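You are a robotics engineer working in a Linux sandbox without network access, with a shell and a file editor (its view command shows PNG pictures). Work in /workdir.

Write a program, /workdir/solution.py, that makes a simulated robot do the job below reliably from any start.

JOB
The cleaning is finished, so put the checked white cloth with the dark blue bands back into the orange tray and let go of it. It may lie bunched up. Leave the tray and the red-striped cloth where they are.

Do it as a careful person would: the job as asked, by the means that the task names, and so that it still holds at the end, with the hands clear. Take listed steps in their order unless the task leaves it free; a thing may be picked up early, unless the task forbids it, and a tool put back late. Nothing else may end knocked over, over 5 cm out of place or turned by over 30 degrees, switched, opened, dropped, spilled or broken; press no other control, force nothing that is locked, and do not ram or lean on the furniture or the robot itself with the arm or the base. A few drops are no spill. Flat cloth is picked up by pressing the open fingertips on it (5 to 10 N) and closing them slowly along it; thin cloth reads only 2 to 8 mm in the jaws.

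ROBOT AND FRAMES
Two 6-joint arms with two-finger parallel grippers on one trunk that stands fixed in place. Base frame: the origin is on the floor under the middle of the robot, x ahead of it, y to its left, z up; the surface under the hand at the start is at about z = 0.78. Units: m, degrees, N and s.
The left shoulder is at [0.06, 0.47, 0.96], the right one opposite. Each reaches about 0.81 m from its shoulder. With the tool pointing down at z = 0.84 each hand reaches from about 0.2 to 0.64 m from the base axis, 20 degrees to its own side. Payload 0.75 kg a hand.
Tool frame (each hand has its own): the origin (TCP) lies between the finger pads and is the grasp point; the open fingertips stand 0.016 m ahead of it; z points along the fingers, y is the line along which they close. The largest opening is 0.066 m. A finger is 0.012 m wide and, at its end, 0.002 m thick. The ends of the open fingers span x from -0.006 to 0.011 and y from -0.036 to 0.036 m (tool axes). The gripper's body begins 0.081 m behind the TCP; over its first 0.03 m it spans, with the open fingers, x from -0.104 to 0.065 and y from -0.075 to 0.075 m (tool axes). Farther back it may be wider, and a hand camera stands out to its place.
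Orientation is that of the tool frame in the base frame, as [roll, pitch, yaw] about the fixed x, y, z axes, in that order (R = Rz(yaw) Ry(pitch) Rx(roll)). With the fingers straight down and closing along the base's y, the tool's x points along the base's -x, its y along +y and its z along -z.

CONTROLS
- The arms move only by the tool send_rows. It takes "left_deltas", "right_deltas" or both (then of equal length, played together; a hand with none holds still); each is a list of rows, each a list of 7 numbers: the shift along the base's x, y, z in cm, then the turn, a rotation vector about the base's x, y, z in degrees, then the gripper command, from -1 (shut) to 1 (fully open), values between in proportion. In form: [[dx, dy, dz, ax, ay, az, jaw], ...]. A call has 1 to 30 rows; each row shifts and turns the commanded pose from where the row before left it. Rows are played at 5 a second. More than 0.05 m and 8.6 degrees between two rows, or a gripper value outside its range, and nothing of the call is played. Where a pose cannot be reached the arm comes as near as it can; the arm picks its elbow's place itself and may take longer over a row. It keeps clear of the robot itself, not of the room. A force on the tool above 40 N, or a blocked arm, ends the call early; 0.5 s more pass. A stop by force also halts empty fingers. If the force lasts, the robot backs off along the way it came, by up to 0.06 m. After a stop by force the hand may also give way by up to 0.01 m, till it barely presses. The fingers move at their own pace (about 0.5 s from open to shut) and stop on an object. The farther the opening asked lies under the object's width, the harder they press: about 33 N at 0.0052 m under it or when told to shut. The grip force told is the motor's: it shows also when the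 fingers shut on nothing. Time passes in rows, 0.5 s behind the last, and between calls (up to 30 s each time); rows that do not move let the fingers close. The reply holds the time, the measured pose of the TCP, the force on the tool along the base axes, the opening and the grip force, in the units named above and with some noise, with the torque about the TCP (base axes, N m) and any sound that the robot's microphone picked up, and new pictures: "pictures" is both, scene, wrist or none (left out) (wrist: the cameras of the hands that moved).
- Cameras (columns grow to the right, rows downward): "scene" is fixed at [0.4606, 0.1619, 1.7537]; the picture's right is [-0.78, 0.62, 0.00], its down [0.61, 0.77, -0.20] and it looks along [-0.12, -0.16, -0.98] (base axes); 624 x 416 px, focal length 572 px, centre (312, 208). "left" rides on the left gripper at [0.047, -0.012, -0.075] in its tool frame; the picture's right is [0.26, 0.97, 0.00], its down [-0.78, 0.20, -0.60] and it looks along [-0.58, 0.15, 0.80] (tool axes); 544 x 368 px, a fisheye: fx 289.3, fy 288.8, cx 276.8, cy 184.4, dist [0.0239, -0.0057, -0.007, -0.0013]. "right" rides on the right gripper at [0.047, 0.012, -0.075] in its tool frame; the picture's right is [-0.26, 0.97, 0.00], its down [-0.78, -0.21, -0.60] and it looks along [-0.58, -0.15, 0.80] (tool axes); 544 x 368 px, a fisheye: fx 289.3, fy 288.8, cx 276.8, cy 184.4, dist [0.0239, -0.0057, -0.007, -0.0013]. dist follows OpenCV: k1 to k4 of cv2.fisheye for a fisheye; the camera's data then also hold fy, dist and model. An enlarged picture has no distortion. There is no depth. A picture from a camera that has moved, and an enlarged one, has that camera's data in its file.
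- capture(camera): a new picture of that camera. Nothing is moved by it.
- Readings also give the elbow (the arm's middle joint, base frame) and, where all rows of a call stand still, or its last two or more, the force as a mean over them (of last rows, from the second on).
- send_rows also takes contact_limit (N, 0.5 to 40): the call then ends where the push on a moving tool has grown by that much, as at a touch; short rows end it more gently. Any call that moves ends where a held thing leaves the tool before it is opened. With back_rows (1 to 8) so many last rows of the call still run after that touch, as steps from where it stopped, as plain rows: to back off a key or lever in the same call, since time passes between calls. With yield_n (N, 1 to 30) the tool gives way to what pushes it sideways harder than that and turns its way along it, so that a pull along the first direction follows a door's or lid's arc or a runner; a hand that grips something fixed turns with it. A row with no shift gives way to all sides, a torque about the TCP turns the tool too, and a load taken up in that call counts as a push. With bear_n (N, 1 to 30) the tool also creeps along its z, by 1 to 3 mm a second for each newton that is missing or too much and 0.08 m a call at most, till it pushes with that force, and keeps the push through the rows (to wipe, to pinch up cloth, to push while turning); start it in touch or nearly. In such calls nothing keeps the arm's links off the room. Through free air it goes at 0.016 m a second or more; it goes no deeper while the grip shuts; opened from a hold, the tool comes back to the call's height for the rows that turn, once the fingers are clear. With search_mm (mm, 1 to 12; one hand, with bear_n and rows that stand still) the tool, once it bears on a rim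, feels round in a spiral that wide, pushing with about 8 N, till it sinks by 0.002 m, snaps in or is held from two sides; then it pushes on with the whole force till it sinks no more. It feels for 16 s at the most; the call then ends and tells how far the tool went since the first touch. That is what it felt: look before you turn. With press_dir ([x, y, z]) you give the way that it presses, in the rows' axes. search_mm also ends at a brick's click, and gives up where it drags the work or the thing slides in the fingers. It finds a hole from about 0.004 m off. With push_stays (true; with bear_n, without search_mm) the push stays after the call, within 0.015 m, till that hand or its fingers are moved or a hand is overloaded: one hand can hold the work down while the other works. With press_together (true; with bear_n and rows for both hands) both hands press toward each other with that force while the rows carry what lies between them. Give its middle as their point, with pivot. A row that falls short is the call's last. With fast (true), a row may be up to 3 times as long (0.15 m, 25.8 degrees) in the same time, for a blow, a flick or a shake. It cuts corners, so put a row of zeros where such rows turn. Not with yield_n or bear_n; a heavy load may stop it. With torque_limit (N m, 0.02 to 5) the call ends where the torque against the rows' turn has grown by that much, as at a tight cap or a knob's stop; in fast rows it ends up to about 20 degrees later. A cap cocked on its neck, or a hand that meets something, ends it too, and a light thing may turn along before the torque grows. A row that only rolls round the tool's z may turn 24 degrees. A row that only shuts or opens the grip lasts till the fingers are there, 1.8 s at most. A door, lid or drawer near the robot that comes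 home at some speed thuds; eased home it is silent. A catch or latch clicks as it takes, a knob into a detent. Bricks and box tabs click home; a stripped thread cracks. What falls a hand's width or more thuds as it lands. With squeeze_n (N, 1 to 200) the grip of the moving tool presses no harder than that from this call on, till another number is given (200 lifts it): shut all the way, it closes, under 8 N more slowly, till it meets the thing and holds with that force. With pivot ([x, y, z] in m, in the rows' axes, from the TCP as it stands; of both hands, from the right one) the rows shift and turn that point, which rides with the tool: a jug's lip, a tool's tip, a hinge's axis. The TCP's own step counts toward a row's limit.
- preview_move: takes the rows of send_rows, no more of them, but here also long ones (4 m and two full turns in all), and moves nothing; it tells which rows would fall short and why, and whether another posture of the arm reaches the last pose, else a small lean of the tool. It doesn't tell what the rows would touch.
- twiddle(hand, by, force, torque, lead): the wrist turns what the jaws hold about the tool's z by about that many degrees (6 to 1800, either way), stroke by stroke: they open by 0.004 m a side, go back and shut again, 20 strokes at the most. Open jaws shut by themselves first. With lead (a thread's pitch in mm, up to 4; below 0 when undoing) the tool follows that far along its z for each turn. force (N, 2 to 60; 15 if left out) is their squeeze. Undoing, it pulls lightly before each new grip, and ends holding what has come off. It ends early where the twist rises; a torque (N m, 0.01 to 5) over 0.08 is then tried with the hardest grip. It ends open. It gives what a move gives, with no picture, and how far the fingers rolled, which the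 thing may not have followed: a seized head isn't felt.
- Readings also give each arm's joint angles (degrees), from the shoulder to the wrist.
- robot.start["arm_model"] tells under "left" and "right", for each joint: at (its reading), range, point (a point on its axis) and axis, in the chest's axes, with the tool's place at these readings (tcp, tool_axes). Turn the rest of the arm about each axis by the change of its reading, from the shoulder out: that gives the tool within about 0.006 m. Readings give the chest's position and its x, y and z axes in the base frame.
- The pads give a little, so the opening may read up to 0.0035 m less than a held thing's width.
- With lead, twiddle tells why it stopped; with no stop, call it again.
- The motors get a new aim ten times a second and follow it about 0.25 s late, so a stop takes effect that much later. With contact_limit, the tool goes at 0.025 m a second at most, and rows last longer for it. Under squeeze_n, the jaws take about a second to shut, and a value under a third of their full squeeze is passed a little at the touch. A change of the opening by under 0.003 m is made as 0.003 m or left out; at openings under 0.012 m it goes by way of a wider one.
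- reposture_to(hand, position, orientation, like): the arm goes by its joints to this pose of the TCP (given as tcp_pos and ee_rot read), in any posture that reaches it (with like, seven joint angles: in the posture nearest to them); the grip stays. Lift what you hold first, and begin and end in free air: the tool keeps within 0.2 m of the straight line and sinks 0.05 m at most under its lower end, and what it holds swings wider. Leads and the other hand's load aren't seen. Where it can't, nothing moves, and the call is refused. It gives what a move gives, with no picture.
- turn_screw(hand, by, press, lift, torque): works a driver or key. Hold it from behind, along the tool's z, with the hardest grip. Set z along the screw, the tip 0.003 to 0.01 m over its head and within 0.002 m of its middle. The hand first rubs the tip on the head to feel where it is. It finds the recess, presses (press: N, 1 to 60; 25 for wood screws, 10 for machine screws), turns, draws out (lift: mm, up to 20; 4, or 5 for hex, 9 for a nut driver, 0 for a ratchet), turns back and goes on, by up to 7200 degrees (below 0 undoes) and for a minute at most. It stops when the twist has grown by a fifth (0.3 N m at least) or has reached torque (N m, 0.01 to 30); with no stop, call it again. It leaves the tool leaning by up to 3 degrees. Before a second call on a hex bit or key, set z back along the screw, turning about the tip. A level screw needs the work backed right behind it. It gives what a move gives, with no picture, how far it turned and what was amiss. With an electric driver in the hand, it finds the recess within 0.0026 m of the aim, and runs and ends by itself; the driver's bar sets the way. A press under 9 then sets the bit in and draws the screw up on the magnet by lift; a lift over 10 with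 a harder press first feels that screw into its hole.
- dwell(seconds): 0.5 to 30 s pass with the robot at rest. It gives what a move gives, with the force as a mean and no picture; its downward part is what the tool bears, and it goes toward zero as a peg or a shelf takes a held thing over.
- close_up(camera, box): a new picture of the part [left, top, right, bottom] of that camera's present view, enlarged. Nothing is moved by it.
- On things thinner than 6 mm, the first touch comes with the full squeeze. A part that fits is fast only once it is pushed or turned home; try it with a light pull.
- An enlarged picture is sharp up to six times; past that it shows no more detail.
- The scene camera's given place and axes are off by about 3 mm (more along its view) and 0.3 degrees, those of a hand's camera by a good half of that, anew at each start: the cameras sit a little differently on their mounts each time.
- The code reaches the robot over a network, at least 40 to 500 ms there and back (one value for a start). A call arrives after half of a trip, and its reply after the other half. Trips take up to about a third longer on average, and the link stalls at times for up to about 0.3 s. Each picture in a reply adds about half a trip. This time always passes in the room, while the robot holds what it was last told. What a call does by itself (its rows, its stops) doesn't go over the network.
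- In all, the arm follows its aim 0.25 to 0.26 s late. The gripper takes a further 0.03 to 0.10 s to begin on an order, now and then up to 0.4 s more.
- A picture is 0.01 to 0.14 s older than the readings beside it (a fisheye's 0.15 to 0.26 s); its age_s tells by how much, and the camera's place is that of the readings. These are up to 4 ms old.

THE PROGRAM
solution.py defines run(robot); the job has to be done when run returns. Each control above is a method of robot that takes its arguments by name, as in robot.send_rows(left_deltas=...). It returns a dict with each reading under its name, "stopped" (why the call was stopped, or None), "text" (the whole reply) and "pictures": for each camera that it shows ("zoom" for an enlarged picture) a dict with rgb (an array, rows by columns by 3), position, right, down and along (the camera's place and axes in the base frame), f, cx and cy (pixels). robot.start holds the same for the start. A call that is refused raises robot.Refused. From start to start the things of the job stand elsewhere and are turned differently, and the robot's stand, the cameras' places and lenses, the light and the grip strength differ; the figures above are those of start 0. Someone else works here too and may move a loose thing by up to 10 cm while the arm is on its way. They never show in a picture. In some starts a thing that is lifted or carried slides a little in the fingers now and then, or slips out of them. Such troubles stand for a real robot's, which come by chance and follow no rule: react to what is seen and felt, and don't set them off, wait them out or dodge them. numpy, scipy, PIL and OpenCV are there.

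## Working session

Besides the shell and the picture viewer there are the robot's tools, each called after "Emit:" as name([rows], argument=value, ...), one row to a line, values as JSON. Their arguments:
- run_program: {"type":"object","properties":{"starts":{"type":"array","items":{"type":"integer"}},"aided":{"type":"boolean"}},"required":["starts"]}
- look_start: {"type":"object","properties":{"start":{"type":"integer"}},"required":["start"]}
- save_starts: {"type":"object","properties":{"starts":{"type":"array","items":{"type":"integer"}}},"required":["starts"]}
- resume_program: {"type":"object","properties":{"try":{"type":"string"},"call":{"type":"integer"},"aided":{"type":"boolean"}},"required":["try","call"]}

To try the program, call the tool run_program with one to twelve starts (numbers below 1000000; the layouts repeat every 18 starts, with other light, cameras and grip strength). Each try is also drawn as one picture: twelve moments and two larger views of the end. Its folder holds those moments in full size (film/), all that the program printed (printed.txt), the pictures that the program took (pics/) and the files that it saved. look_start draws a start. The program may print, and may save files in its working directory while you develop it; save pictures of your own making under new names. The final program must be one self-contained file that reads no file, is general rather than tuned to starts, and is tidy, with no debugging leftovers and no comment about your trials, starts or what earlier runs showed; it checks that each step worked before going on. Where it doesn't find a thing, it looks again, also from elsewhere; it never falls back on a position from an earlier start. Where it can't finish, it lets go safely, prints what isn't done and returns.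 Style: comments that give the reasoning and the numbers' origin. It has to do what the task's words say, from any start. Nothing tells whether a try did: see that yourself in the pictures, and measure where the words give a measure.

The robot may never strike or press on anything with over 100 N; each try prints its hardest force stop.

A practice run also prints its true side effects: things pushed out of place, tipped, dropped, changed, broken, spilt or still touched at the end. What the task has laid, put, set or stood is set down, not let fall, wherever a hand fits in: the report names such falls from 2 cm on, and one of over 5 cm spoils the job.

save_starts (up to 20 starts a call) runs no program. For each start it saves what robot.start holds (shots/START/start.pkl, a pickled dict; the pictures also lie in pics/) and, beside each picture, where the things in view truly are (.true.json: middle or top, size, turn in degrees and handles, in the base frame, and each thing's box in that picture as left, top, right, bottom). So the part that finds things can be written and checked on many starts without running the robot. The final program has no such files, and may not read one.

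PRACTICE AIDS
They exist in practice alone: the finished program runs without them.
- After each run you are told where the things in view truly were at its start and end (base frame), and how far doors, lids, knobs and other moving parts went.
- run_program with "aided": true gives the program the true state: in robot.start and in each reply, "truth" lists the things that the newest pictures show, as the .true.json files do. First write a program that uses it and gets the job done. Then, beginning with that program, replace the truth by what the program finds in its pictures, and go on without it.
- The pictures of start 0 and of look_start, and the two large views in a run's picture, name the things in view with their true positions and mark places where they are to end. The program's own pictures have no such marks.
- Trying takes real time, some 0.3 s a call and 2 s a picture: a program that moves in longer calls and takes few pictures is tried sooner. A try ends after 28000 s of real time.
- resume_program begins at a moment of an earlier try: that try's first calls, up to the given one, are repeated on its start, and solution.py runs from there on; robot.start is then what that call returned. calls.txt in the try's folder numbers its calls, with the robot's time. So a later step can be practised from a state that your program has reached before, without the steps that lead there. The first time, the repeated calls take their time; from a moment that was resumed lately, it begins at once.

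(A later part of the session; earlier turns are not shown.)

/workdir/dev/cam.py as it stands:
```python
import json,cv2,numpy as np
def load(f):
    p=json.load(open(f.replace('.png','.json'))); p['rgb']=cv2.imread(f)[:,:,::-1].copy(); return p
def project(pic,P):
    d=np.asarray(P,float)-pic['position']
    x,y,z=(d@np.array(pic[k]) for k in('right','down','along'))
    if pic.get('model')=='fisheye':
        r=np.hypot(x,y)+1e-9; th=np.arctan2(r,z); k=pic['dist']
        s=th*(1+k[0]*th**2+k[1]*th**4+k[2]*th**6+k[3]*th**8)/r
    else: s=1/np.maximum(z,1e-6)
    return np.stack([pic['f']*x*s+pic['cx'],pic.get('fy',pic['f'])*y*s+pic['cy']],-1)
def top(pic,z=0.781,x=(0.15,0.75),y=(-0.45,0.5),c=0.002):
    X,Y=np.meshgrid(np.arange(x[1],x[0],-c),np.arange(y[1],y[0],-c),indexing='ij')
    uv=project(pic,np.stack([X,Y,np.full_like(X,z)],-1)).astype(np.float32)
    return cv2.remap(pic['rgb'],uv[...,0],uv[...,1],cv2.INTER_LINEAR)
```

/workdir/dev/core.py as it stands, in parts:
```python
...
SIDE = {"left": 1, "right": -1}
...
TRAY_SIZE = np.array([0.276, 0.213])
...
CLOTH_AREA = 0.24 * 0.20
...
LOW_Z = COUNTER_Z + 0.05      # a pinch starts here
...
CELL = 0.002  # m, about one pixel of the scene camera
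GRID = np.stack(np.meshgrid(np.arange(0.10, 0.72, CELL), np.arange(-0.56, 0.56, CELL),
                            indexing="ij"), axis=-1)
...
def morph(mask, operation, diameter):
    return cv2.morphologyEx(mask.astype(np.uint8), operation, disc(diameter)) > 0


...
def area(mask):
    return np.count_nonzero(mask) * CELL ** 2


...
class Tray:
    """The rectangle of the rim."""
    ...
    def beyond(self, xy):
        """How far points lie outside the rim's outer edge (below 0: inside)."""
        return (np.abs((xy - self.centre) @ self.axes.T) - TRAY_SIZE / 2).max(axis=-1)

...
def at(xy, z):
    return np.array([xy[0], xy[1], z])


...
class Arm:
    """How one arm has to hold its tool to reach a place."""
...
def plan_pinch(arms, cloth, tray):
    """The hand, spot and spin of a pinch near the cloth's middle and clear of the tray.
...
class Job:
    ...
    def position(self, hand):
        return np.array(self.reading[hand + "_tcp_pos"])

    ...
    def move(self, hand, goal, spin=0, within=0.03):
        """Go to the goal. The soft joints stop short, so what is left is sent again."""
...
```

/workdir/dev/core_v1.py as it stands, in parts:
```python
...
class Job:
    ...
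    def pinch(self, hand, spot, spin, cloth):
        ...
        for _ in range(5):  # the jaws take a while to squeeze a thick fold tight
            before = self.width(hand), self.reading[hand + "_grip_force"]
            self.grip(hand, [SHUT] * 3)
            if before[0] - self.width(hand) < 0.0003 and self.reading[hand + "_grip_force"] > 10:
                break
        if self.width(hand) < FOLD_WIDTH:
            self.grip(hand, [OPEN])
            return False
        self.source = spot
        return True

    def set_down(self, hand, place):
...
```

View /workdir/dev/s.png

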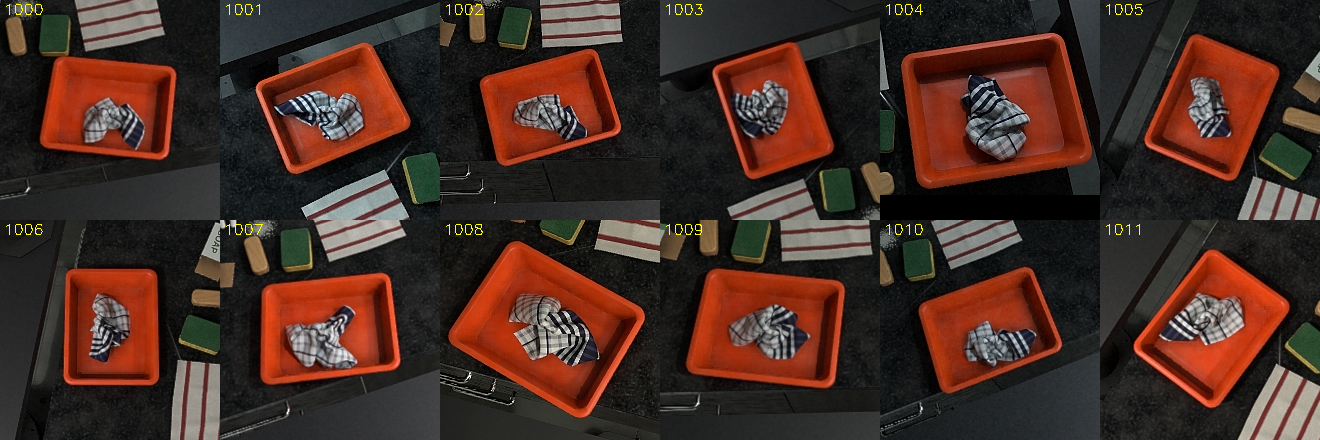

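```bash
cd /workdir; wc -l dev/core.py; sed -n 1,330p dev/core.py
```

```text
601 dev/core.py
"""Put the checked cloth back into the orange tray.

Each round: clear the view, find tray and cloth, pinch the cloth, carry it,
set it down and look at the result. The shoulders are far apart, so at times
no hand reaches both things. Then one hand sets the cloth down beside the tray
and the next round gives it to the other. A missed pinch, a slip, a thing that
was moved or cloth left over the rim also just lead to another round.
"""
import cv2
import numpy as np
from scipy.spatial.transform import Rotation

SIDE = {"left": 1, "right": -1}
OPEN, SHUT = 1.0, -1.0
ROUNDS = 10

# The things (m). The tray's figures are its outer size at the rim, and how
# far its sloping walls reach in from there.
COUNTER_Z = 0.78
TRAY_SIZE = np.array([0.276, 0.213])
TRAY_WALL = 0.026
RIM_Z = COUNTER_Z + 0.058
CLOTH_AREA = 0.24 * 0.20

# Heights of the TCP (m).
TOUCH_Z = COUNTER_Z + 0.018   # fingertips (0.016 ahead of the TCP) on the cloth
LOW_Z = COUNTER_Z + 0.05      # a pinch starts here
# It is let go as low as the hand fits in, with the cloth already standing as
# a heap. The heap stays about as high as the fingers were.
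RELEASE_ZS = COUNTER_Z + np.arange(0.04, 0.086, 0.005)
HOVER_Z = COUNTER_Z + 0.15    # well above the tray and any heap
CARRY_Z = RIM_Z + 0.23        # held near its middle the cloth hangs 0.16 to 0.20
HIGH_CARRY_Z = RIM_Z + 0.31   # its whole diagonal

# In front of each shoulder and over the counter: out of the scene camera's way.
PARK = {hand: np.array([0.36, 0.50 * side, CARRY_Z]) for hand, side in SIDE.items()}
# From this height a hand camera sees a strip of counter about 0.2 m deep clear
# of its fingers, so two places a hand cover all that the arms can reach.
LOOKOUTS = {hand: [np.array([x, 0.18 * side, 1.10]) for x in (0.30, 0.42)]
            for hand, side in SIDE.items()}

# Leans of the tool from upright (degrees). Flat cloth wants the fingertips
# square on it, a heap forgives more. Beyond the greatest lean of a pinch the
# hand camera nears the counter; letting go only needs it to stay over the rim.
EASY_LEAN_FLAT, EASY_LEAN_HEAP = 8, 25
MAX_LEAN_PINCH, MAX_LEAN_RELEASE = 35, 48
# Straight down, with the middle of the 5 to 10 N that pick up flat cloth.
PRESS = {"bear_n": 7, "press_dir": [0, 0, -1]}
TIP_Y = 0.036         # m, from the TCP out to each open fingertip
FOLD_WIDTH = 0.001    # a fold reads about 0.002 m in the jaws, empty jaws 0


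class Trouble(Exception):
    """This round can't go on; the text says why."""


# ------------------------------------------------------------------ seeing

CELL = 0.002  # m, about one pixel of the scene camera
GRID = np.stack(np.meshgrid(np.arange(0.10, 0.72, CELL), np.arange(-0.56, 0.56, CELL),
                            indexing="ij"), axis=-1)
VIEW_Z = COUNTER_Z + 0.01  # between flat cloth and the flanks of a heap


def disc(diameter):
    n = round(diameter / CELL) | 1
    return cv2.getStructuringElement(cv2.MORPH_ELLIPSE, (n, n))


def morph(mask, operation, diameter):
    return cv2.morphologyEx(mask.astype(np.uint8), operation, disc(diameter)) > 0


def pieces(mask):
    count, labels = cv2.connectedComponents(mask.astype(np.uint8))
    return (labels == k for k in range(1, count))


def area(mask):
    return np.count_nonzero(mask) * CELL ** 2


def filled(mask):
    """The mask together with all that it encloses."""
    outlines, _ = cv2.findContours(mask.astype(np.uint8), cv2.RETR_EXTERNAL, cv2.CHAIN_APPROX_SIMPLE)
    return cv2.drawContours(np.zeros(mask.shape, np.uint8), outlines, -1, 1, cv2.FILLED) > 0


def project(picture, points):
    """Pixel columns and rows of points given in the base frame."""
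    rays = points - np.asarray(picture["position"])
    x, y, z = (rays @ np.asarray(picture[axis]) for axis in ("right", "down", "along"))
    if picture.get("model") == "fisheye":
        radius = np.hypot(x, y) + 1e-9
        angle = np.arctan2(radius, z)
        # The polynomial holds out to the picture's corners (1.2 rad) only.
        bend = np.polyval([*picture["dist"][::-1], 1], np.minimum(angle, 1.2) ** 2)
        scale = angle * bend / radius
    else:
        scale = 1 / np.maximum(z, 1e-3)
    return (picture["cx"] + picture["f"] * x * scale,
            picture["cy"] + picture.get("fy", picture["f"]) * y * scale)


def sample(picture, points):
    """White-balanced colours at an array of points, and which are in view."""
    rgb = picture["rgb"].astype(np.float32)
    high, low = rgb.max(axis=2), rgb.min(axis=2)
    grey = rgb[(low > 0.75 * high) & (high > 40) & (high < 240)]
    if len(grey) > 500:  # counter, floor and robot are grey: their tint is the camera's
        rgb /= np.median(grey / grey[:, 1:2], axis=0)
    u, v = (a.astype(np.float32) for a in project(picture, points))
    seen = (u >= 0) & (u <= rgb.shape[1] - 1) & (v >= 0) & (v <= rgb.shape[0] - 1)
    colours = cv2.remap(rgb, u, v, cv2.INTER_LINEAR, borderMode=cv2.BORDER_REPLICATE)
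    return cv2.GaussianBlur(colours, (0, 0), 0.7), seen


def is_navy(r, g, b):
    """The bands have red : green : blue = 1 : 1 : 1.5; other blue things have less red."""
    return (b > 1.25 * g) & (b - g > 6) & (r > 0.8 * g) & (r < 1.2 * g) & (g < 90)


class View:
    """A picture redrawn on GRID as if seen from straight above."""

    def __init__(self, picture):
        colours, self.seen = sample(picture, np.dstack([GRID, np.full(GRID.shape[:2], VIEW_Z)]))
        r, g, b = colours.transpose(2, 0, 1)

        # The tray is 3.3 : 1 : 0.4. Red stripes have as much blue as green, wood
        # and card far less red, and the tray's reflections are dark.
        self.reddish = self.seen & (r > 1.6 * g)
        self.orange = morph(self.seen & (r > 2 * g) & (b < 0.7 * g) & (r > 70), cv2.MORPH_OPEN, 0.006)
        # Where each cell's line of sight passes the height of the rim.
        eye = np.asarray(picture["position"])
        self.at_rim = eye[:2] + (GRID - eye[:2]) * (eye[2] - RIM_Z) / (eye[2] - VIEW_Z)

        # Checks and bands are grey or blue lines under 14 mm wide on a bright
        # ground. They fill over a third of the cloth; the red-striped cloth,
        # floor, basin and glare show next to none.
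        ground = cv2.morphologyEx(g, cv2.MORPH_CLOSE, disc(0.014))
        # The dark counter fills over a quarter of any view, whatever the exposure;
        # the cloth's white is five times as bright, and in shade still twice.
        bright = ground > 2.1 * np.percentile(ground[self.seen], 25)
        lines = bright & (g < 0.9 * ground) & (r > 0.8 * g) & (b > 0.97 * g) & (b > 0.93 * r)
        self.navy = self.seen & is_navy(r, g, b) & morph(bright, cv2.MORPH_DILATE, 0.04)
        self.marks = self.seen & lines | self.navy
        dense = cv2.blur(self.marks.astype(np.float32), (11, 11)) > 0.22
        self.pattern = morph(filled(morph(dense, cv2.MORPH_CLOSE, 0.012)), cv2.MORPH_OPEN, 0.03)

    def rim_points(self):
        """The tray's cells at rim height, without small orange things elsewhere."""
        parts = sorted((self.at_rim[p] for p in pieces(self.orange) if area(p) > 15e-4), key=len)
        near = [p for p in parts if np.linalg.norm(p.mean(0) - parts[-1].mean(0)) < TRAY_SIZE[0]]
        return np.concatenate(near) if near else np.empty((0, 2))

    def cloth_cells(self, tray):
        """In the tray's shade the checks fade, but there the cloth is what isn't orange."""
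        cells = self.pattern.copy()
        other = self.seen & ~self.reddish & (tray.beyond(self.at_rim) < -0.008)
        for piece in pieces(morph(other, cv2.MORPH_OPEN, 0.01)):
            if area(piece & self.marks) > 2e-4:
                cells |= piece
        return cells

    def encloses(self, cells):
        """Whether unbroken orange runs all round these cells: nothing lies over the rim."""
        return area(cells & filled(self.reddish)) > 0.95 * area(cells)


class Tray:
    """The rectangle of the rim."""

    def __init__(self, points):
        centre, size, angle = cv2.minAreaRect(points.astype(np.float32))
        angle = np.radians(angle + (90 if size[0] < size[1] else 0))
        self.centre = np.array(centre)
        self.axes = np.array([[np.cos(angle), np.sin(angle)], [-np.sin(angle), np.cos(angle)]])
        # Too small means partly hidden. Views from the hands are off by up to
        # 0.02 m, so several together may make it a little too large.
        excess = np.sort(size)[::-1] - TRAY_SIZE
        self.whole = bool(np.all((excess > -0.015) & (excess < 0.04)))

    def beyond(self, xy):
        """How far points lie outside the rim's outer edge (below 0: inside)."""
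        return (np.abs((xy - self.centre) @ self.axes.T) - TRAY_SIZE / 2).max(axis=-1)

    def agrees_with(self, points):
        """False if orange shows where this tray is not: it has been moved."""
        return area(self.beyond(points) > 0.012) < 8e-4


class Cloth:
    """The largest patch of the cloth's pattern in one or more views."""

    def __init__(self, views, tray):
        cells = np.any([view.cloth_cells(tray) for view in views], axis=0)
        navy = np.any([view.navy for view in views], axis=0)
        seen = np.any([view.seen for view in views], axis=0)
        # Even tightly bunched it covers some 80 cm2; print on a label covers 20.
        patches = [p for p in pieces(morph(cells, cv2.MORPH_CLOSE, 0.02))
                   if area(p) > (30e-4 if area(p & navy) > 1e-4 else 55e-4)]
        self.found = bool(patches)
        if self.found:
            self.cells = max(patches, key=area)
            self.centre = GRID[self.cells].mean(axis=0)
            self.flat = area(self.cells) > 0.7 * CLOTH_AREA
            self.whole = (area(self.cells) > 0.85 * CLOTH_AREA
                          or seen[morph(self.cells, cv2.MORPH_DILATE, 0.02)].all())
            self.in_tray = any(view.encloses(self.cells) for view in views)

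    def agrees_with(self, view, margin):
        """False if the pattern shows up to 0.1 m farther out than the margin allows."""
        gap = cv2.distanceTransform((~self.cells).astype(np.uint8), cv2.DIST_L2, 3) * CELL
        # The slots in the gripper's body can pass for 20 cm2 of pattern.
        return area(view.pattern & (gap > margin) & (gap < margin + 0.1)) < 30e-4


# ---------------------------------------------------------------- planning

DOWN = Rotation.from_euler("xyz", [180, 0, 180], degrees=True)
LEANS = np.radians(np.arange(0, 75.1, 0.25))

# Points on the open gripper, in tool axes, from its data: the fingers widen from
# their tips to the body, and the camera's housing stands out before the body.
GRIPPER = np.array(
    [[x * (0.011 + 0.02 * s), y * (0.036 + 0.039 * s), 0.016 - 0.097 * s]
     for s in np.linspace(0, 1, 7) for x in (-1, 1) for y in np.linspace(-1, 1, 5)]
    + [[x, y, -0.081] for x in (-0.104, -0.07, 0.05, 0.065) for y in np.linspace(-0.075, 0.075, 7)]
    + [[0.065, y, -0.065] for y in (-0.03, 0, 0.03)])


def at(xy, z):
    return np.array([xy[0], xy[1], z])


def clears(position, rotation, tray):
    """Whether the open gripper stays 0.015 m off the tray's walls."""
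    points = position + rotation.apply(GRIPPER)
    beyond = tray.beyond(points[:, :2])
    return not np.any((points[:, 2] < RIM_Z + 0.015) & (beyond < 0.015) & (beyond > -TRAY_WALL - 0.015))


class Arm:
    """How one arm has to hold its tool to reach a place."""

    def __init__(self, start, hand):
        model = start["arm_model"][hand]
        shoulder, elbow, wrist = (np.array(model["point"][k]) for k in (1, 3, 5))
        self.shoulder = np.array(start["chest position"]) + shoulder @ np.array(start["chest axes"])
        self.tool_length = np.linalg.norm(model["tcp"] - wrist)
        # Nearer to full stretch, the joints' friction reads like a collision.
        self.reach = 0.94 * (np.linalg.norm(elbow - shoulder) + np.linalg.norm(wrist - elbow))

    def bearing(self, position):
        return np.degrees(np.arctan2(*(position - self.shoulder)[1::-1]))

    def lean(self, position, spin=0):
        """The least outward lean (degrees) that brings the wrist within reach."""
        heading = np.radians(self.bearing(position) + spin)
        fingers = np.stack([np.cos(heading) * np.sin(LEANS), np.sin(heading) * np.sin(LEANS),
                            -np.cos(LEANS)], axis=1)
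        stretch = np.linalg.norm(position - self.tool_length * fingers - self.shoulder, axis=1)
        within = stretch <= self.reach
        return np.degrees(LEANS[within.argmax() if within.any() else -1])

    def rotation(self, position, spin=0):
        """The tool leans about its closing line, so that both fingertips stay level.

        With no spin that line is square to the arm, whose sag then can't tip it.
        """
        angles = [self.bearing(position) + spin, -self.lean(position, spin)]
        return Rotation.from_euler("ZY", angles, degrees=True) * DOWN

    def release_place(self, xy, tray):
        """The lowest place over xy at which to let go, or None if out of reach."""
        for z in RELEASE_ZS:
            place = at(xy, z)
            if self.lean(place) <= MAX_LEAN_RELEASE and clears(place, self.rotation(place), tray):
                return place
        return None


def plan_release(arm, source, tray):
    """The middle of the tray or, failing that, a place for the other hand to take over.

    That place is on the line back to where the cloth lay, so on the counter,
    with room for a heap (0.08 m in radius) and a hand beside the tray.
    """
    line = np.linspace(tray.centre, source, 60)
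    for xy in [tray.centre, *line[tray.beyond(line) > 0.11]]:
        place = arm.release_place(xy, tray)
        if place is not None:
            return place
    return at(source, LOW_Z)


def plan_pinch(arms, cloth, tray):
    """The hand, spot and spin of a pinch near the cloth's middle and clear of the tray.

    Costs count as metres off the middle, from which the cloth hangs shortest.
    A hand-over is worth 0.04 m, 45 degrees of spin or 2 of extra lean 0.01 m.
    """
    depth = cv2.distanceTransform(cloth.cells.astype(np.uint8), cv2.DIST_L2, 3) * CELL
    spots = GRID[::4, ::4][depth[::4, ::4] >= min(0.03, 0.4 * depth.max())]
    offsets = np.linalg.norm(spots - cloth.centre, axis=1)
    easy_lean = EASY_LEAN_FLAT if cloth.flat else EASY_LEAN_HEAP
    best, least = None, np.inf
    for hand, arm in arms.items():
        goal = plan_release(arm, cloth.centre, tray)[:2]
        if tray.beyond(goal) < 0:
            hand_over = 0
        elif np.linalg.norm(goal - cloth.centre) > 0.05 or cloth.flat:
            hand_over = 0.04
        else:
            hand_over = 1  # the last choice: the heap would come down where it lies
        for k in np.argsort(offsets):
            place = at(spots[k], TOUCH_Z)
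            for spin in (0, 30, -30, 60, -60, 90):
                lean = arm.lean(place, spin)
                cost = offsets[k] + hand_over + 0.01 * (abs(spin) / 45 + max(0, lean - easy_lean) / 2)
                if cost < least and lean <= MAX_LEAN_PINCH and clears(place, arm.rotation(place, spin), tray):
                    best, least = (hand, spots[k], spin), cost
            if offsets[k] > least:
                break
    if best is None:
        raise Trouble("no hand can pinch the cloth where it lies")
    return best
```

```bash
cd /workdir; sed -n 330,800p dev/core.py; cat dev/wrap.py; cat dev/mk.sh
```

```text
# ------------------------------------------------------------------ acting

class Job:
    def __init__(self, robot):
        self.robot = robot
        self.reading = robot.start
        self.arms = {hand: Arm(robot.start, hand) for hand in SIDE}
        self.jaw = dict.fromkeys(SIDE, OPEN)
        self.tray = None
        self.holding = False
        self.source = None   # where the cloth was last picked up
        self.laid_at = None  # where it was let go since, if it was set down

    def position(self, hand):
        return np.array(self.reading[hand + "_tcp_pos"])

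    def rotation(self, hand):
        return Rotation.from_euler("xyz", self.reading[hand + "_ee_rot"], degrees=True)

    def width(self, hand):
        return self.reading[hand + "_grip_width"]

    def picture(self, camera):
        return self.robot.capture(camera=camera)["pictures"][camera]

    def send(self, hand, rows, **options):
        self.reading = self.robot.send_rows(**{hand + "_deltas": np.array(rows, float).tolist()}, **options)
        return self.reading["stopped"]

    def grip(self, hand, values, **options):
        self.jaw[hand] = values[-1]
        return self.send(hand, [[0] * 6 + [value] for value in values], **options)

    def line_rows(self, hand, goal, spin, step):
        """Rows along a straight line, with the tool leaning as each point needs."""
        arm, start = self.arms[hand], self.position(hand)
        twist = (self.rotation(hand) * arm.rotation(start, spin).inv()).as_rotvec()
        count = int(np.linalg.norm(goal - start) / step) + 1
        while True:
            points = np.linspace(start, goal, count + 1)
            poses = Rotation.concatenate([Rotation.from_rotvec(twist * rest) * arm.rotation(point, spin)
                                          for point, rest in zip(points, np.linspace(1, 0, count + 1))])
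            turns = (poses[1:] * poses[:-1].inv()).as_rotvec(degrees=True)
            if np.linalg.norm(turns, axis=1).max() < 8 or count > 80:  # a row may turn 8.6 degrees
                rows = np.c_[100 * np.diff(points, axis=0), turns, np.full(count, self.jaw[hand])]
                return [*rows, [0] * 6 + [self.jaw[hand]]]
            count += 1 + count // 8

    def move(self, hand, goal, spin=0, within=0.03):
        """Go to the goal. The soft joints stop short, so what is left is sent again."""
        step = 0.02 if self.jaw[hand] == SHUT else 0.035  # slowly, lest the cloth swing
        stops = 0
        for _ in range(4):
            rows = self.line_rows(hand, goal, spin, step)
            stopped = None
            while rows and not stopped:
                stopped, rows = self.send(hand, rows[:30]), rows[30:]
            if self.holding and self.jaw[hand] == SHUT and self.width(hand) < FOLD_WIDTH:
                raise Trouble("the cloth slipped out of the fingers")
            stops += bool(stopped)
            if stops > 1:
                raise Trouble(f"the {hand} arm was stopped ({stopped})")
            miss = np.linalg.norm(goal - self.position(hand))
            if not stopped and miss < within:
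                return
        if miss > 0.03:
            raise Trouble(f"the {hand} hand fell {miss:.2f} m short")

    def park(self):
        for hand in SIDE:
            here = self.position(hand)
            if here[2] < HOVER_Z:
                self.move(hand, at(here, HOVER_Z + 0.03), self.spin_now(hand))
            if np.linalg.norm(here - PARK[hand]) > 0.03:
                self.move(hand, PARK[hand])

    def spin_now(self, hand):
        x, y, _ = self.rotation(hand).apply([0, 1, 0])
        return (np.degrees(np.arctan2(-x, y)) - self.arms[hand].bearing(self.position(hand)) + 180) % 360 - 180

    def pictures(self):
        """The scene camera's view with the arms aside, then views from the free hands."""
        self.park()
        yield self.picture("scene")
        for hand, arm in self.arms.items():
            if self.jaw[hand] == OPEN:
                for place in LOOKOUTS[hand]:
                    self.move(hand, place, spin=-arm.bearing(place))
                    yield self.picture(hand)
                self.park()

    def survey(self, cloth_too=True):
        """Find the tray, and the cloth, looking from more places till they are seen whole."""
        views, points, tray, cloth = [], np.empty((0, 2)), None, None
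        for picture in self.pictures():
            views.append(View(picture))
            if tray is None:
                points = np.concatenate([points, views[-1].rim_points()])
                if len(points) and Tray(points).whole:
                    tray = Tray(points)
                elif len(points) and self.tray and self.tray.agrees_with(points):
                    tray = self.tray  # partly covered, but still where it was seen whole
                else:
                    continue
            if cloth_too:
                cloth = Cloth(views, tray)
            if not cloth_too or cloth.found and cloth.whole:
                break
        self.park()
        if tray is None:
            raise Trouble("the orange tray isn't to be seen")
        self.tray = tray
        if cloth_too and not cloth.found:
            raise Trouble("the checked cloth isn't to be seen")
        return cloth

    def tray_stayed(self):
        return self.tray.agrees_with(View(self.picture("scene")).rim_points())

    def tilt(self, hand):
        """The slope of the line between the fingertips as it is read (degrees)."""
        return -np.degrees(np.arcsin(self.rotation(hand).apply([0, 1, 0])[2]))

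    def rock(self, hand, degrees):
        """Tilt the pressed hand, at most 2.5 degrees a row, and let it settle."""
        count = int(abs(degrees) / 2.5) + 1
        row = [0, 0, 0, *self.rotation(hand).apply([degrees / count, 0, 0]), OPEN]
        stopped = self.send(hand, [row] * count + [[0] * 6 + [OPEN]] * 3, **PRESS)
        if stopped:
            raise Trouble(f"the {hand} hand was stopped on the cloth ({stopped})")

    def level(self, hand):
        """Rock from one fingertip onto the other, then settle where both bear.

        The hand truly stands up to 6 degrees from its reading, and from about
        1 degree on the lower tip only drags the cloth along. Standing on one tip
        lifts the TCP, so its height has a kink at the true level. The reading's
        error adds a steady slope to that, which the straight line takes out.
        """
        tilts, heights = [], []
        for tilt in np.linspace(-8, 8, 9):
            self.rock(hand, tilt - self.tilt(hand))
            tilts.append(self.tilt(hand))
            heights.append(self.position(hand)[2])

        def misfit(kink):
            rest = heights - TIP_Y * np.radians(np.abs(tilts - kink))
            return np.std(rest - np.polyval(np.polyfit(tilts, rest, 1), tilts))

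        true_level = min(np.arange(-7, 7.05, 0.1), key=misfit)
        for _ in range(4):
            if abs(true_level - self.tilt(hand)) > 0.3:
                self.rock(hand, true_level - self.tilt(hand))

    def things_stayed(self, hand, cloth):
        """With the hand over the cloth: whether cloth and tray still lie as they were found."""
        scene = View(self.picture("scene"))
        # The hand camera's place is less sure, and from so near a heap looks wider.
        return (cloth.agrees_with(scene, 0.02) and self.tray.agrees_with(scene.rim_points())
                and cloth.agrees_with(View(self.picture(hand)), 0.03 if cloth.flat else 0.06))

    def pinch(self, hand, spot, spin, level):
        """Press the open fingertips on the cloth and close them; true if they hold a fold."""
        self.move(hand, at(spot, LOW_Z), spin, within=0.008)
        for _ in range(2):  # it creeps 0.016 m a second: 0.04 m in 13 rows
            stopped = self.grip(hand, [OPEN] * 13, **PRESS)
            height = self.position(hand)[2] - TOUCH_Z
            if stopped or height < 0.01:
                break
        if stopped or not -0.015 < height < 0.025:
            raise Trouble("the fingertips found no firm ground under the cloth")
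        if level:
            self.level(hand)
        self.grip(hand, [*np.linspace(OPEN, SHUT, 11)[1:], SHUT], **PRESS)
        for _ in range(5):  # the jaws take a while to squeeze a thick fold tight
            before = self.width(hand)
            self.grip(hand, [SHUT] * 3)
            if before - self.width(hand) < 0.0003:
                break
        if self.width(hand) < FOLD_WIDTH:
            self.grip(hand, [OPEN])
            return False
        self.holding, self.source, self.laid_at = True, spot, None
        return True

    def set_down(self, hand, place):
        """Lower the cloth till it lies as a heap under the fingers, then let go."""
        self.move(hand, place, within=0.008)
        self.holding = False
        self.grip(hand, [-0.5, 0, OPEN])

    def carry(self, hand, spin, height):
        """Take the pinched cloth to the tray or toward it, watching that the tray stays."""
        self.move(hand, at(self.source, height), spin, within=0.02)
        for _ in range(3):
            if self.tray_stayed():
                place = plan_release(self.arms[hand], self.source, self.tray)
                self.move(hand, at(place, height), within=0.015)
                if self.tray_stayed():
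                    self.move(hand, at(place, HOVER_Z))
                    if self.tray_stayed():
                        self.set_down(hand, place)
                        self.laid_at = place
                        return
                    self.move(hand, at(place, height))
            print("The tray has been moved; finding it again.")
            self.survey(cloth_too=False)
        raise Trouble("the tray doesn't stay in one place")

    def free_hands(self):
        """After trouble, open a shut hand only low over the place where it took the cloth.

        A last corner can read as empty jaws, and would fall if let go up high.
        """
        self.holding = False
        for hand in SIDE:
            if self.jaw[hand] == SHUT:
                try:
                    self.move(hand, at(self.source, max(self.position(hand)[2], CARRY_Z)))
                    self.set_down(hand, at(self.source, LOW_Z))
                except (Trouble, self.robot.Refused) as trouble:
                    print(f"While putting the cloth back: {trouble}.")
                    self.grip(hand, [OPEN])

    def work(self):
        """Go round till the cloth is seen to lie in the tray; true if it does."""
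        missed, lift_high, doubted, relayings = False, False, None, 0
        for rounds_left in range(ROUNDS, -1, -1):
            try:
                cloth = self.survey()
                laid = self.laid_at is not None and self.tray.beyond(self.laid_at[:2]) < 0
                # A cloth that fell in, or stands well over the rim because the far
                # hand couldn't get lower, is laid again by the nearer hand.
                settled = laid and self.laid_at[2] < RIM_Z + 0.005 or relayings == 2
                if cloth.in_tray and settled or not rounds_left:
                    return cloth.in_tray
                relayings += cloth.in_tray
                if laid and not cloth.in_tray:
                    print("The cloth isn't wholly in the tray; lifting it higher this time.")
                    lift_high = True
                hand, spot, spin = plan_pinch(self.arms, cloth, self.tray)
                self.move(hand, at(spot, HOVER_Z), spin, within=0.015)
                # If a clear view showed nothing moved after all, the arm had misled the check.
                places = np.r_[cloth.centre, self.tray.centre]
                misled = doubted is not None and np.abs(places - doubted).max() < 0.01
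                if not misled and not self.things_stayed(hand, cloth):
                    print("The cloth or the tray seems to have been moved; looking again.")
                    doubted = places
                    continue
                missed = not self.pinch(hand, spot, spin, level=cloth.flat or missed)
                if missed:
                    print("The pinch caught no fold.")
                    continue
                off_middle = np.linalg.norm(spot - cloth.centre) > 0.04
                self.carry(hand, spin, HIGH_CARRY_Z if lift_high or off_middle else CARRY_Z)
            except (Trouble, self.robot.Refused) as trouble:
                print(f"Round broken off: {trouble}.")
                self.free_hands()
        return False


def run(robot):
    job = Job(robot)
    if job.work():
        print("Done: the checked cloth lies in the orange tray and the hands are clear.")
        return
    try:
        job.park()
    except (Trouble, robot.Refused) as trouble:
        print(f"The hands are not clear: {trouble}.")
    print("Not done: the checked cloth does not lie wholly in the orange tray.")


# ---- development wrapper
_core_run = run
class _Log:
    def __init__(s, r):
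        s.r = r; s.start = r.start; s.Refused = r.Refused; s.f = open('log.txt', 'w'); s.n = 0
    def __getattr__(s, name):
        def call(**kw):
            import sys
            fr = sys._getframe(1); who = []
            while fr and len(who) < 4:
                who.append(fr.f_code.co_name); fr = fr.f_back
            L = getattr(s.r, name)(**kw); s.n += 1
            line = f"{s.n} {'<'.join(w for w in who if w not in ('send','call'))}"
            if name == 'send_rows':
                for h in SIDE:
                    if h + '_deltas' in kw:
                        line += f" t={L['t']:.0f} {h[0]} n={len(kw[h+'_deltas'])} p={L[h+'_tcp_pos']} r={L[h+'_ee_rot']} F={np.round(L[h+'_wrist_force']).astype(int).tolist()} w={L[h+'_grip_width']} g={L[h+'_grip_force']}"
                if L['stopped']: line += f" STOP {L['stopped']}"
                ex = [l for l in L['text'].split('\n') if not l.startswith(('left_', 'right_', 't:', 'chest', 'left joints allow', 'right joints allow'))]
                if ex: line += f" {ex}"
            else:
                line += f" {kw}"
            for t in L.get('truth', []):
                if t['name'] == 'checked cloth': line += f" | cloth {t['centre']} top {t['top_z']}"
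                if t['name'] == 'orange tray': line += f" | tray {t['centre'][:2]} {t['yaw']}"
            s.f.write(line + '\n'); s.f.flush()
            return L
        return call
def run(robot):
    _core_run(_Log(robot))
(cat dev/core.py dev/wrap.py; echo "MODES = $1"; cat dev/fault.py) > solution.py
```

```bash
cd /workdir; cp dev/core.py dev/core_v12.py; cat dev/t6.py; python3 - <<'E'
import json,glob
zs=[];cs=[]
for f in glob.glob('shots/*/pics/*scene.true.json'):
    d=json.load(open(f))
    d=d if isinstance(d,list) else d.get('things',d)
    for t in d:
        if isinstance(t,dict) and t.get('name')=='orange tray': zs.append(t.get('top_z'))
        if isinstance(t,dict) and t.get('name')=='checked cloth': cs.append(t.get('top_z'))
print(len(zs),min(zs),max(zs),min(cs),max(cs))
E
```

```text
import sys,glob,json,pickle,time; sys.path.insert(0,'dev')
from cam import load
from core import *
for d in sorted(glob.glob(sys.argv[1])):
    s=int(d.split('start')[1])%18
    st=pickle.load(open(f'shots/{s}/start.pkl','rb')); arms={h:Arm(st,h) for h in SIDE}
    fs=sorted(glob.glob(d+'/pics/*.png'))[3:]
    log=[l for l in open(d+'/log.txt') if l.split()[1].startswith('picture<')]
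    for f,l in zip(fs,log):
        if 'survey' not in l or 'scene' not in f: continue
        t0=time.time(); v=View(load(f)); tr=Tray(v.rim_points()); c=Cloth([v],tr)
        if not c.found: print(f,'no cloth'); continue
        if c.in_tray: continue
        h,spot,spin=plan_pinch(arms,c,tr); pl=plan_release(arms[h],spot,tr)
        print(f[5:],np.round(c.centre,3),round(area(c.cells)*1e4),c.flat,h,np.round(spot,3),spin,'lean',arms[h].lean(at(spot,TOUCH_Z),spin).round(),np.round(pl,3),'%.2f'%(time.time()-t0))Traceback (most recent call last):
  File "<stdin>", line 9, in <module>
TypeError: '<' not supported between instances of 'NoneType' and 'NoneType'
```

```bash
cd /workdir; ls shots | wc -l; python3 - <<'E'
import json,glob
fs=sorted(glob.glob('shots/*/pics/*scene.true.json'))
print(open(fs[0]).read()[:900])
import collections
Z=collections.defaultdict(list)
for f in fs:
    d=json.load(open(f))
    d=d if isinstance(d,list) else d.get('things',d)
    for t in d:
        if t.get('name') in('orange tray','checked cloth'):
            Z[t['name']].append([t['centre'][2], *(t.get('size') or [0,0,0])])
import numpy as np
for k,v in Z.items(): print(k,len(v),np.min(v,0),np.max(v,0))
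E
```

```text
36
{"time_s": 0.0, "things": [{"name": "checked cloth", "centre": [0.372, -0.162, 0.781], "corners": [[0.491, -0.063, 0.781], [0.253, -0.057, 0.781], [0.248, -0.256, 0.781], [0.486, -0.262, 0.781]], "top_z": 0.782, "own_corners": [[0.253, -0.057, 0.781], [0.248, -0.256, 0.781], [0.486, -0.262, 0.781], [0.491, -0.063, 0.781]], "lies_open": 1.0, "box": [152, 88, 326, 230]}, {"name": "tray", "top": [0.331, 0.185, 0.784], "size": [0.224, 0.161], "yaw": 75.0}, {"name": "orange tray", "centre": [0.331, 0.185, 0.809], "size": [0.276, 0.213, 0.058], "yaw": 75.0, "tilt": 0, "foot_top_z": [0.78, 0.838], "box": [292, 212, 477, 388]}, {"name": "sponge", "centre": [0.55, 0.22, 0.796], "corners": [[0.599, 0.242, 0.783], [0.511, 0.257, 0.783], [0.501, 0.198, 0.797], [0.589, 0.183, 0.809]], "top_z": 0.812, "box": [256, 355, 324, 416]}, {"name": "yellow spray head", "centre": [0.721, -0.112, 0.88], "size": 
checked cloth 36 [0.781 0.    0.    0.   ] [0.781 0.    0.    0.   ]
orange tray 36 [0.809 0.276 0.213 0.058] [0.809 0.276 0.213 0.058]
```

```bash
cd /workdir; python3 dev/t6.py 'runs/012*' > dev/plan_before.txt 2>&1
python3 - <<'E'
p='dev/core.py'; s=open(p).read()
def rep(a,b):
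    global s
    assert s.count(a)==1,(s.count(a),a)
    s=s.replace(a,b)
rep('''            self.flat = area(self.cells) > 0.7 * CLOTH_AREA
            self.whole = (area(self.cells) > 0.85 * CLOTH_AREA
                          or seen[morph(self.cells, cv2.MORPH_DILATE, 0.02)].all())
''','''            self.whole = (area(self.cells) > 0.85 * CLOTH_AREA
                          or seen[morph(self.cells, cv2.MORPH_DILATE, 0.02)].all())
            # Flat cloth needs the more careful pinch, so in doubt it counts as flat.
            self.flat = area(self.cells) > 0.7 * CLOTH_AREA or not self.whole
''')
rep('''    A hand-over is worth 0.04 m, 45 degrees of spin or 2 of extra lean 0.01 m.
    """
    depth = cv2.distanceTransform(cloth.cells.astype(np.uint8), cv2.DIST_L2, 3) * CELL
    spots = GRID[::4, ::4][depth[::4, ::4] >= min(0.03, 0.4 * depth.max())]
    offsets = np.linalg.norm(spots - cloth.centre, axis=1)
''','''    A hand-over is worth 0.04 m, 45 degrees of spin or 2 of extra lean 0.01 m.
    So near the hem that a fingertip may stand beside it costs 0.2 m: that is
    for cloth which hangs over the rim and leaves no room elsewhere.
    """
    depth = cv2.distanceTransform(cloth.cells.astype(np.uint8), cv2.DIST_L2, 3)[::4, ::4] * CELL
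    spots, depth = GRID[::4, ::4][depth > 0.008], depth[depth > 0.008]
    offsets = np.linalg.norm(spots - cloth.centre, axis=1) + 0.2 * (depth < min(0.03, 0.4 * depth.max()))
''')
rep('''            heights.append(self.position(hand)[2])

        def misfit''','''            heights.append(self.position(hand)[2])
        tilts, heights = np.array(tilts), np.array(heights)

        def misfit''')
rep('''        self.move(hand, at(spot, LOW_Z), spin, within=0.008)
        for _ in range(2):''','''        self.source = spot
        self.move(hand, at(spot, LOW_Z), spin, within=0.008)
        for _ in range(2):''')
rep('self.holding, self.source, self.laid_at = True, spot, None','self.holding, self.laid_at = True, None')
rep("self.source = None   # where the cloth was last picked up","self.source = None   # where the cloth was last pinched")
s=s.replace('relayings','repeats')
open(p,'w').write(s)
E
python3 dev/t6.py 'runs/012*' > dev/plan_after.txt 2>&1; diff <(awk '{$NF="";print}' dev/plan_before.txt) <(awk '{$NF="";print}' dev/plan_after.txt); cat dev/plan_after.txt; python3 -m pyflakes dev/core.py; awk 'length>115' dev/core.py
```

```text
012_start1000/pics/004_scene.png [ 0.369 -0.163] 472 True right [ 0.372 -0.16 ] 0 lean 0.0 [0.338 0.114 0.82 ] 0.22
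012_start1001/pics/004_scene.png [ 0.375 -0.161] 480 True right [ 0.372 -0.16 ] 0 lean 0.0 [0.349 0.094 0.82 ] 0.32
012_start1002/pics/004_scene.png [ 0.421 -0.159] 480 True right [ 0.42 -0.16] 0 lean 0.0 [0.387 0.134 0.84 ] 0.20
012_start1003/pics/004_scene.png [ 0.366 -0.122] 493 True right [ 0.364 -0.12 ] 0 lean 0.0 [0.327 0.17  0.845] 0.14
012_start1004/pics/004_scene.png [ 0.367 -0.159] 504 True right [ 0.364 -0.16 ] 0 lean 0.0 [ 0.354 -0.007  0.82 ] 0.22
012_start1004/pics/041_scene.png [ 0.3   -0.035] 115 False left [ 0.3   -0.032] 0 lean 0.0 [0.338 0.215 0.82 ] 0.08
012_start1005/pics/004_scene.png [ 0.371 -0.153] 473 True right [ 0.372 -0.152] 0 lean 0.0 [0.367 0.008 0.82 ] 0.18
012_start1005/pics/041_scene.png [0.357 0.012] 107 False left [0.356 0.008] 0 lean 0.0 [0.359 0.258 0.82 ] 0.07
012_start1006/pics/004_scene.png [ 0.369 -0.108] 478 True right [ 0.372 -0.104] 0 lean 0.0 [ 0.361 -0.003  0.82 ] 0.15
012_start1006/pics/040_scene.png [ 0.368 -0.034] 94 False left [ 0.372 -0.032] 0 lean 6.0 [0.334 0.247 0.82 ] 0.08
012_start1007/pics/004_scene.png [ 0.376 -0.162] 474 True right [ 0.38 -0.16] 0 lean 0.0 [ 0.369 -0.071  0.82 ] 0.20
012_start1007/pics/042_scene.png [ 0.353 -0.093] 154 False left [ 0.356 -0.096] 0 lean 20.0 [0.338 0.191 0.82 ] 0.08
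012_start1008/pics/004_scene.png [ 0.377 -0.164] 474 True right [ 0.38  -0.168] 0 lean 0.0 [0.336 0.178 0.84 ] 0.19
012_start1009/pics/004_scene.png [ 0.369 -0.161] 473 True right [ 0.372 -0.16 ] 0 lean 0.0 [0.34  0.173 0.84 ] 0.18
012_start1010/pics/004_scene.png [ 0.366 -0.153] 467 True right [ 0.364 -0.152] 0 lean 0.0 [0.311 0.115 0.82 ] 0.21
012_start1011/pics/004_scene.png [ 0.371 -0.164] 475 True right [ 0.372 -0.168] 0 lean 0.0 [0.344 0.137 0.825] 0.19
python3.13: No module named pyflakes
```

```bash
cd /workdir; python3 - <<'E'
p='dev/core.py'; s=open(p).read()
a='''    spots, depth = GRID[::4, ::4][depth > 0.008], depth[depth > 0.008]
    offsets = np.linalg.norm(spots - cloth.centre, axis=1) + 0.2 * (depth < min(0.03, 0.4 * depth.max()))
'''
b='''    on_cloth, near_hem = depth > 0.008, depth < min(0.03, 0.4 * depth.max())
    spots = GRID[::4, ::4][on_cloth]
    offsets = np.linalg.norm(spots - cloth.centre, axis=1) + 0.2 * near_hem[on_cloth]
'''
assert s.count(a)==1
open(p,'w').write(s.replace(a,b))
E
python3 dev/t6.py 'runs/012*' > dev/plan_after.txt 2>&1; diff <(awk '{$NF="";print}' dev/plan_before.txt) <(awk '{$NF="";print}' dev/plan_after.txt) && echo same plans; cat dev/fault.py
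cat > dev/t7.py <<'E'
import sys,pickle,json,time; sys.path.insert(0,'dev')
from cam import load
import core, core_v12
from core import *
# synthetic cloth draped over each wall of the tray
for s in (0,3,5,8):
    st=pickle.load(open(f'shots/{s}/start.pkl','rb')); arms={h:Arm(st,h) for h in SIDE}
    t=[t for t in json.load(open(f'shots/{s}/pics/000_scene.true.json'))['things'] if t['name']=='orange tray'][0]
    a=np.radians(t['yaw']); ax=np.array([[np.cos(a),np.sin(a)],[-np.sin(a),np.cos(a)]])
    tr=Tray(np.array(t['centre'][:2])+np.array([[i,j] for i in(-.5,.5) for j in(-.5,.5)])*TRAY_SIZE@ax)
    for k in (0,1):
      for sg in (1,-1):
        out=[]
        for half in (0.05,0.065,0.08):
            c=type('C',(),{})(); c.centre=tr.centre+sg*tr.axes[k]*(TRAY_SIZE[k]/2-0.01)
            c.cells=np.linalg.norm(GRID-c.centre,axis=2)<half; c.flat=False
            for m in (core_v12,core):
                t0=time.time()
                try: r=m.plan_pinch(arms,c,tr); out.append(f"{r[0][0]}{tr.beyond(r[1]):+.3f}/{r[2]}")
                except m.Trouble: out.append('none')
            out.append('%.1fs |'%(time.time()-t0))
        print(s,k,sg,*out)
E
python3 dev/t7.py
```

```text
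same plans

# ---- development fault injection (never part of the final program)
import sys as _sys
_LAY = [(0.331,0.185),(0.342,0.173),(0.317,0.111),(0.348,0.14),(0.357,0.104),(0.352,0.144),(0.359,0.172),(0.384,0.118),(0.311,0.09),(0.369,0.254),(0.34,0.117),(0.346,0.094),(0.389,0.133),(0.328,0.178),(0.339,0.217),(0.361,0.251),(0.339,0.243),(0.333,0.193)]
_MODES = MODES
class _Fault:
    def __init__(s, r):
        s.r = r; s.start = r.start; s.Refused = r.Refused; s.done = False; s.nscene = 0; s.held = False
        t = [t for t in r.start['truth'] if t['name'] == 'orange tray'][0]['centre'][:2]
        s.mode = _MODES[int(np.argmin(np.linalg.norm(np.array(_LAY) - t, axis=1)))]; print('FAULT', s.mode); s.last = r.start
    def who(s):
        fr = _sys._getframe(2); w = []
        while fr: w.append(fr.f_code.co_name); fr = fr.f_back
        return w
    def capture(s, camera):
        L = s.r.capture(camera=camera); p = L['pictures'][camera]; w = s.who(); m = s.mode
        s.nscene += camera == 'scene'
        if camera == 'scene' and (m[0] == 'blind' and s.nscene <= m[1]): p['rgb'] = p['rgb'] * 0 + 20
        if m[0] == 'shift':
            if m[1] == 'hover': on = s.nscene <= 1
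            elif m[1] == 'late': on = not s.held
            else:
                s.k = getattr(s, 'k', 0) + ('tray_stayed' in w); on = s.k < m[1]
            if on: p['position'] = list(np.array(p['position']) + [*m[2], 0])
        return L
    def send_rows(s, **kw):
        w = s.who(); m = s.mode; h = 'left' if 'left_deltas' in kw else 'right'; rows = kw[h + '_deltas']
        if 'carry' in w: s.held = True
        if m[0] == 'slip' and 'carry' in w and not s.done:
            P = np.array(s.last[h + '_tcp_pos']) + np.cumsum(np.array(rows)[:, :3], 0) / 100
            hit = np.nonzero((P[:, 1] > m[1]) & (P[:, 2] > m[2]))[0]
            if len(hit):
                k = hit[0]; s.done = True
                s.r.send_rows(**{h + '_deltas': rows[:k] + [rows[k][:6] + [0.3]]})
                rows = [[0] * 6 + [-1]] * 3; kw = {h + '_deltas': rows}
        s.last = s.r.send_rows(**kw); return s.last
def run(robot):
    _core_run(_Log(_Fault(robot)))
0 0 1 none none 0.1s | none l+0.044/90 0.2s | none l+0.044/90 0.2s |
0 0 -1 none none 0.1s | none none 0.2s | none r+0.049/0 0.3s |
0 1 1 none none 0.1s | none none 0.2s | none l-0.071/30 0.2s |
0 1 -1 none none 0.1s | none l+0.046/30 0.2s | none l+0.046/30 0.2s |
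3 0 1 none none 0.1s | none none 0.2s | none l+0.051/-60 0.2s |
3 0 -1 none none 0.1s | none l+0.044/-30 0.2s | none l+0.044/-30 0.2s |
3 1 1 none none 0.1s | none l+0.046/60 0.2s | none l+0.046/60 0.2s |
3 1 -1 none none 0.1s | none l+0.046/30 0.2s | none l+0.046/30 0.2s |
5 0 1 none none 0.1s | none none 0.2s | none l+0.054/-60 0.2s |
5 0 -1 none none 0.1s | none r+0.046/30 0.2s | none r+0.046/30 0.2s |
5 1 1 none none 0.1s | none l+0.042/60 0.2s | none l+0.042/60 0.2s |
5 1 -1 none none 0.1s | none l+0.042/30 0.1s | none l+0.042/30 0.2s |
8 0 1 none none 0.1s | none none 0.2s | none l+0.052/-60 0.2s |
8 0 -1 none none 0.1s | none none 0.2s | none r+0.048/30 0.3s |
8 1 1 none none 0.1s | none none 0.2s | none l-0.071/60 0.3s |
8 1 -1 none none 0.1s | none r-0.062/-60 0.2s | none l+0.058/30 0.2s |
```

```bash
cd /workdir; python3 - <<'E'
import sys,json; sys.path.insert(0,'dev')
from core import *
M={}
for s in range(18):
    T=json.load(open(f'shots/{s}/pics/000_scene.true.json'))['things']
    t=[t for t in T if t['name']=='orange tray'][0]; c=[t for t in T if t['name']=='checked cloth'][0]
    a=np.radians(t['yaw']); ax=np.array([[np.cos(a),np.sin(a)],[-np.sin(a),np.cos(a)]])
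    tr=Tray(np.array(t['centre'][:2])+np.array([[i,j] for i in(-.5,.5) for j in(-.5,.5)])*TRAY_SIZE@ax)
    L=np.linspace(c['centre'][:2],tr.centre,200); y=L[np.argmax(tr.beyond(L)<-0.004)][1]
    M[s]=('slip',round(float(y)-0.01,3),1.0)
print(M); open('dev/modes.txt','w').write(str(M))
E
sh dev/mk.sh "$(cat dev/modes.txt)"; grep -n '^MODES' solution.py | cut -c1-80
```

```text
{0: ('slip', 0.032, 1.0), 1: ('slip', 0.027, 1.0), 2: ('slip', -0.032, 1.0), 3: ('slip', -0.005, 1.0), 4: ('slip', -0.008, 1.0), 5: ('slip', -0.001, 1.0), 6: ('slip', 0.029, 1.0), 7: ('slip', -0.024, 1.0), 8: ('slip', -0.053, 1.0), 9: ('slip', 0.112, 1.0), 10: ('slip', -0.036, 1.0), 11: ('slip', -0.049, 1.0), 12: ('slip', -0.01, 1.0), 13: ('slip', 0.066, 1.0), 14: ('slip', 0.106, 1.0), 15: ('slip', 0.108, 1.0), 16: ('slip', 0.099, 1.0), 17: ('slip', 0.044, 1.0)}
640:MODES = {0: ('slip', 0.032, 1.0), 1: ('slip', 0.027, 1.0), 2: ('slip', -0.03
```

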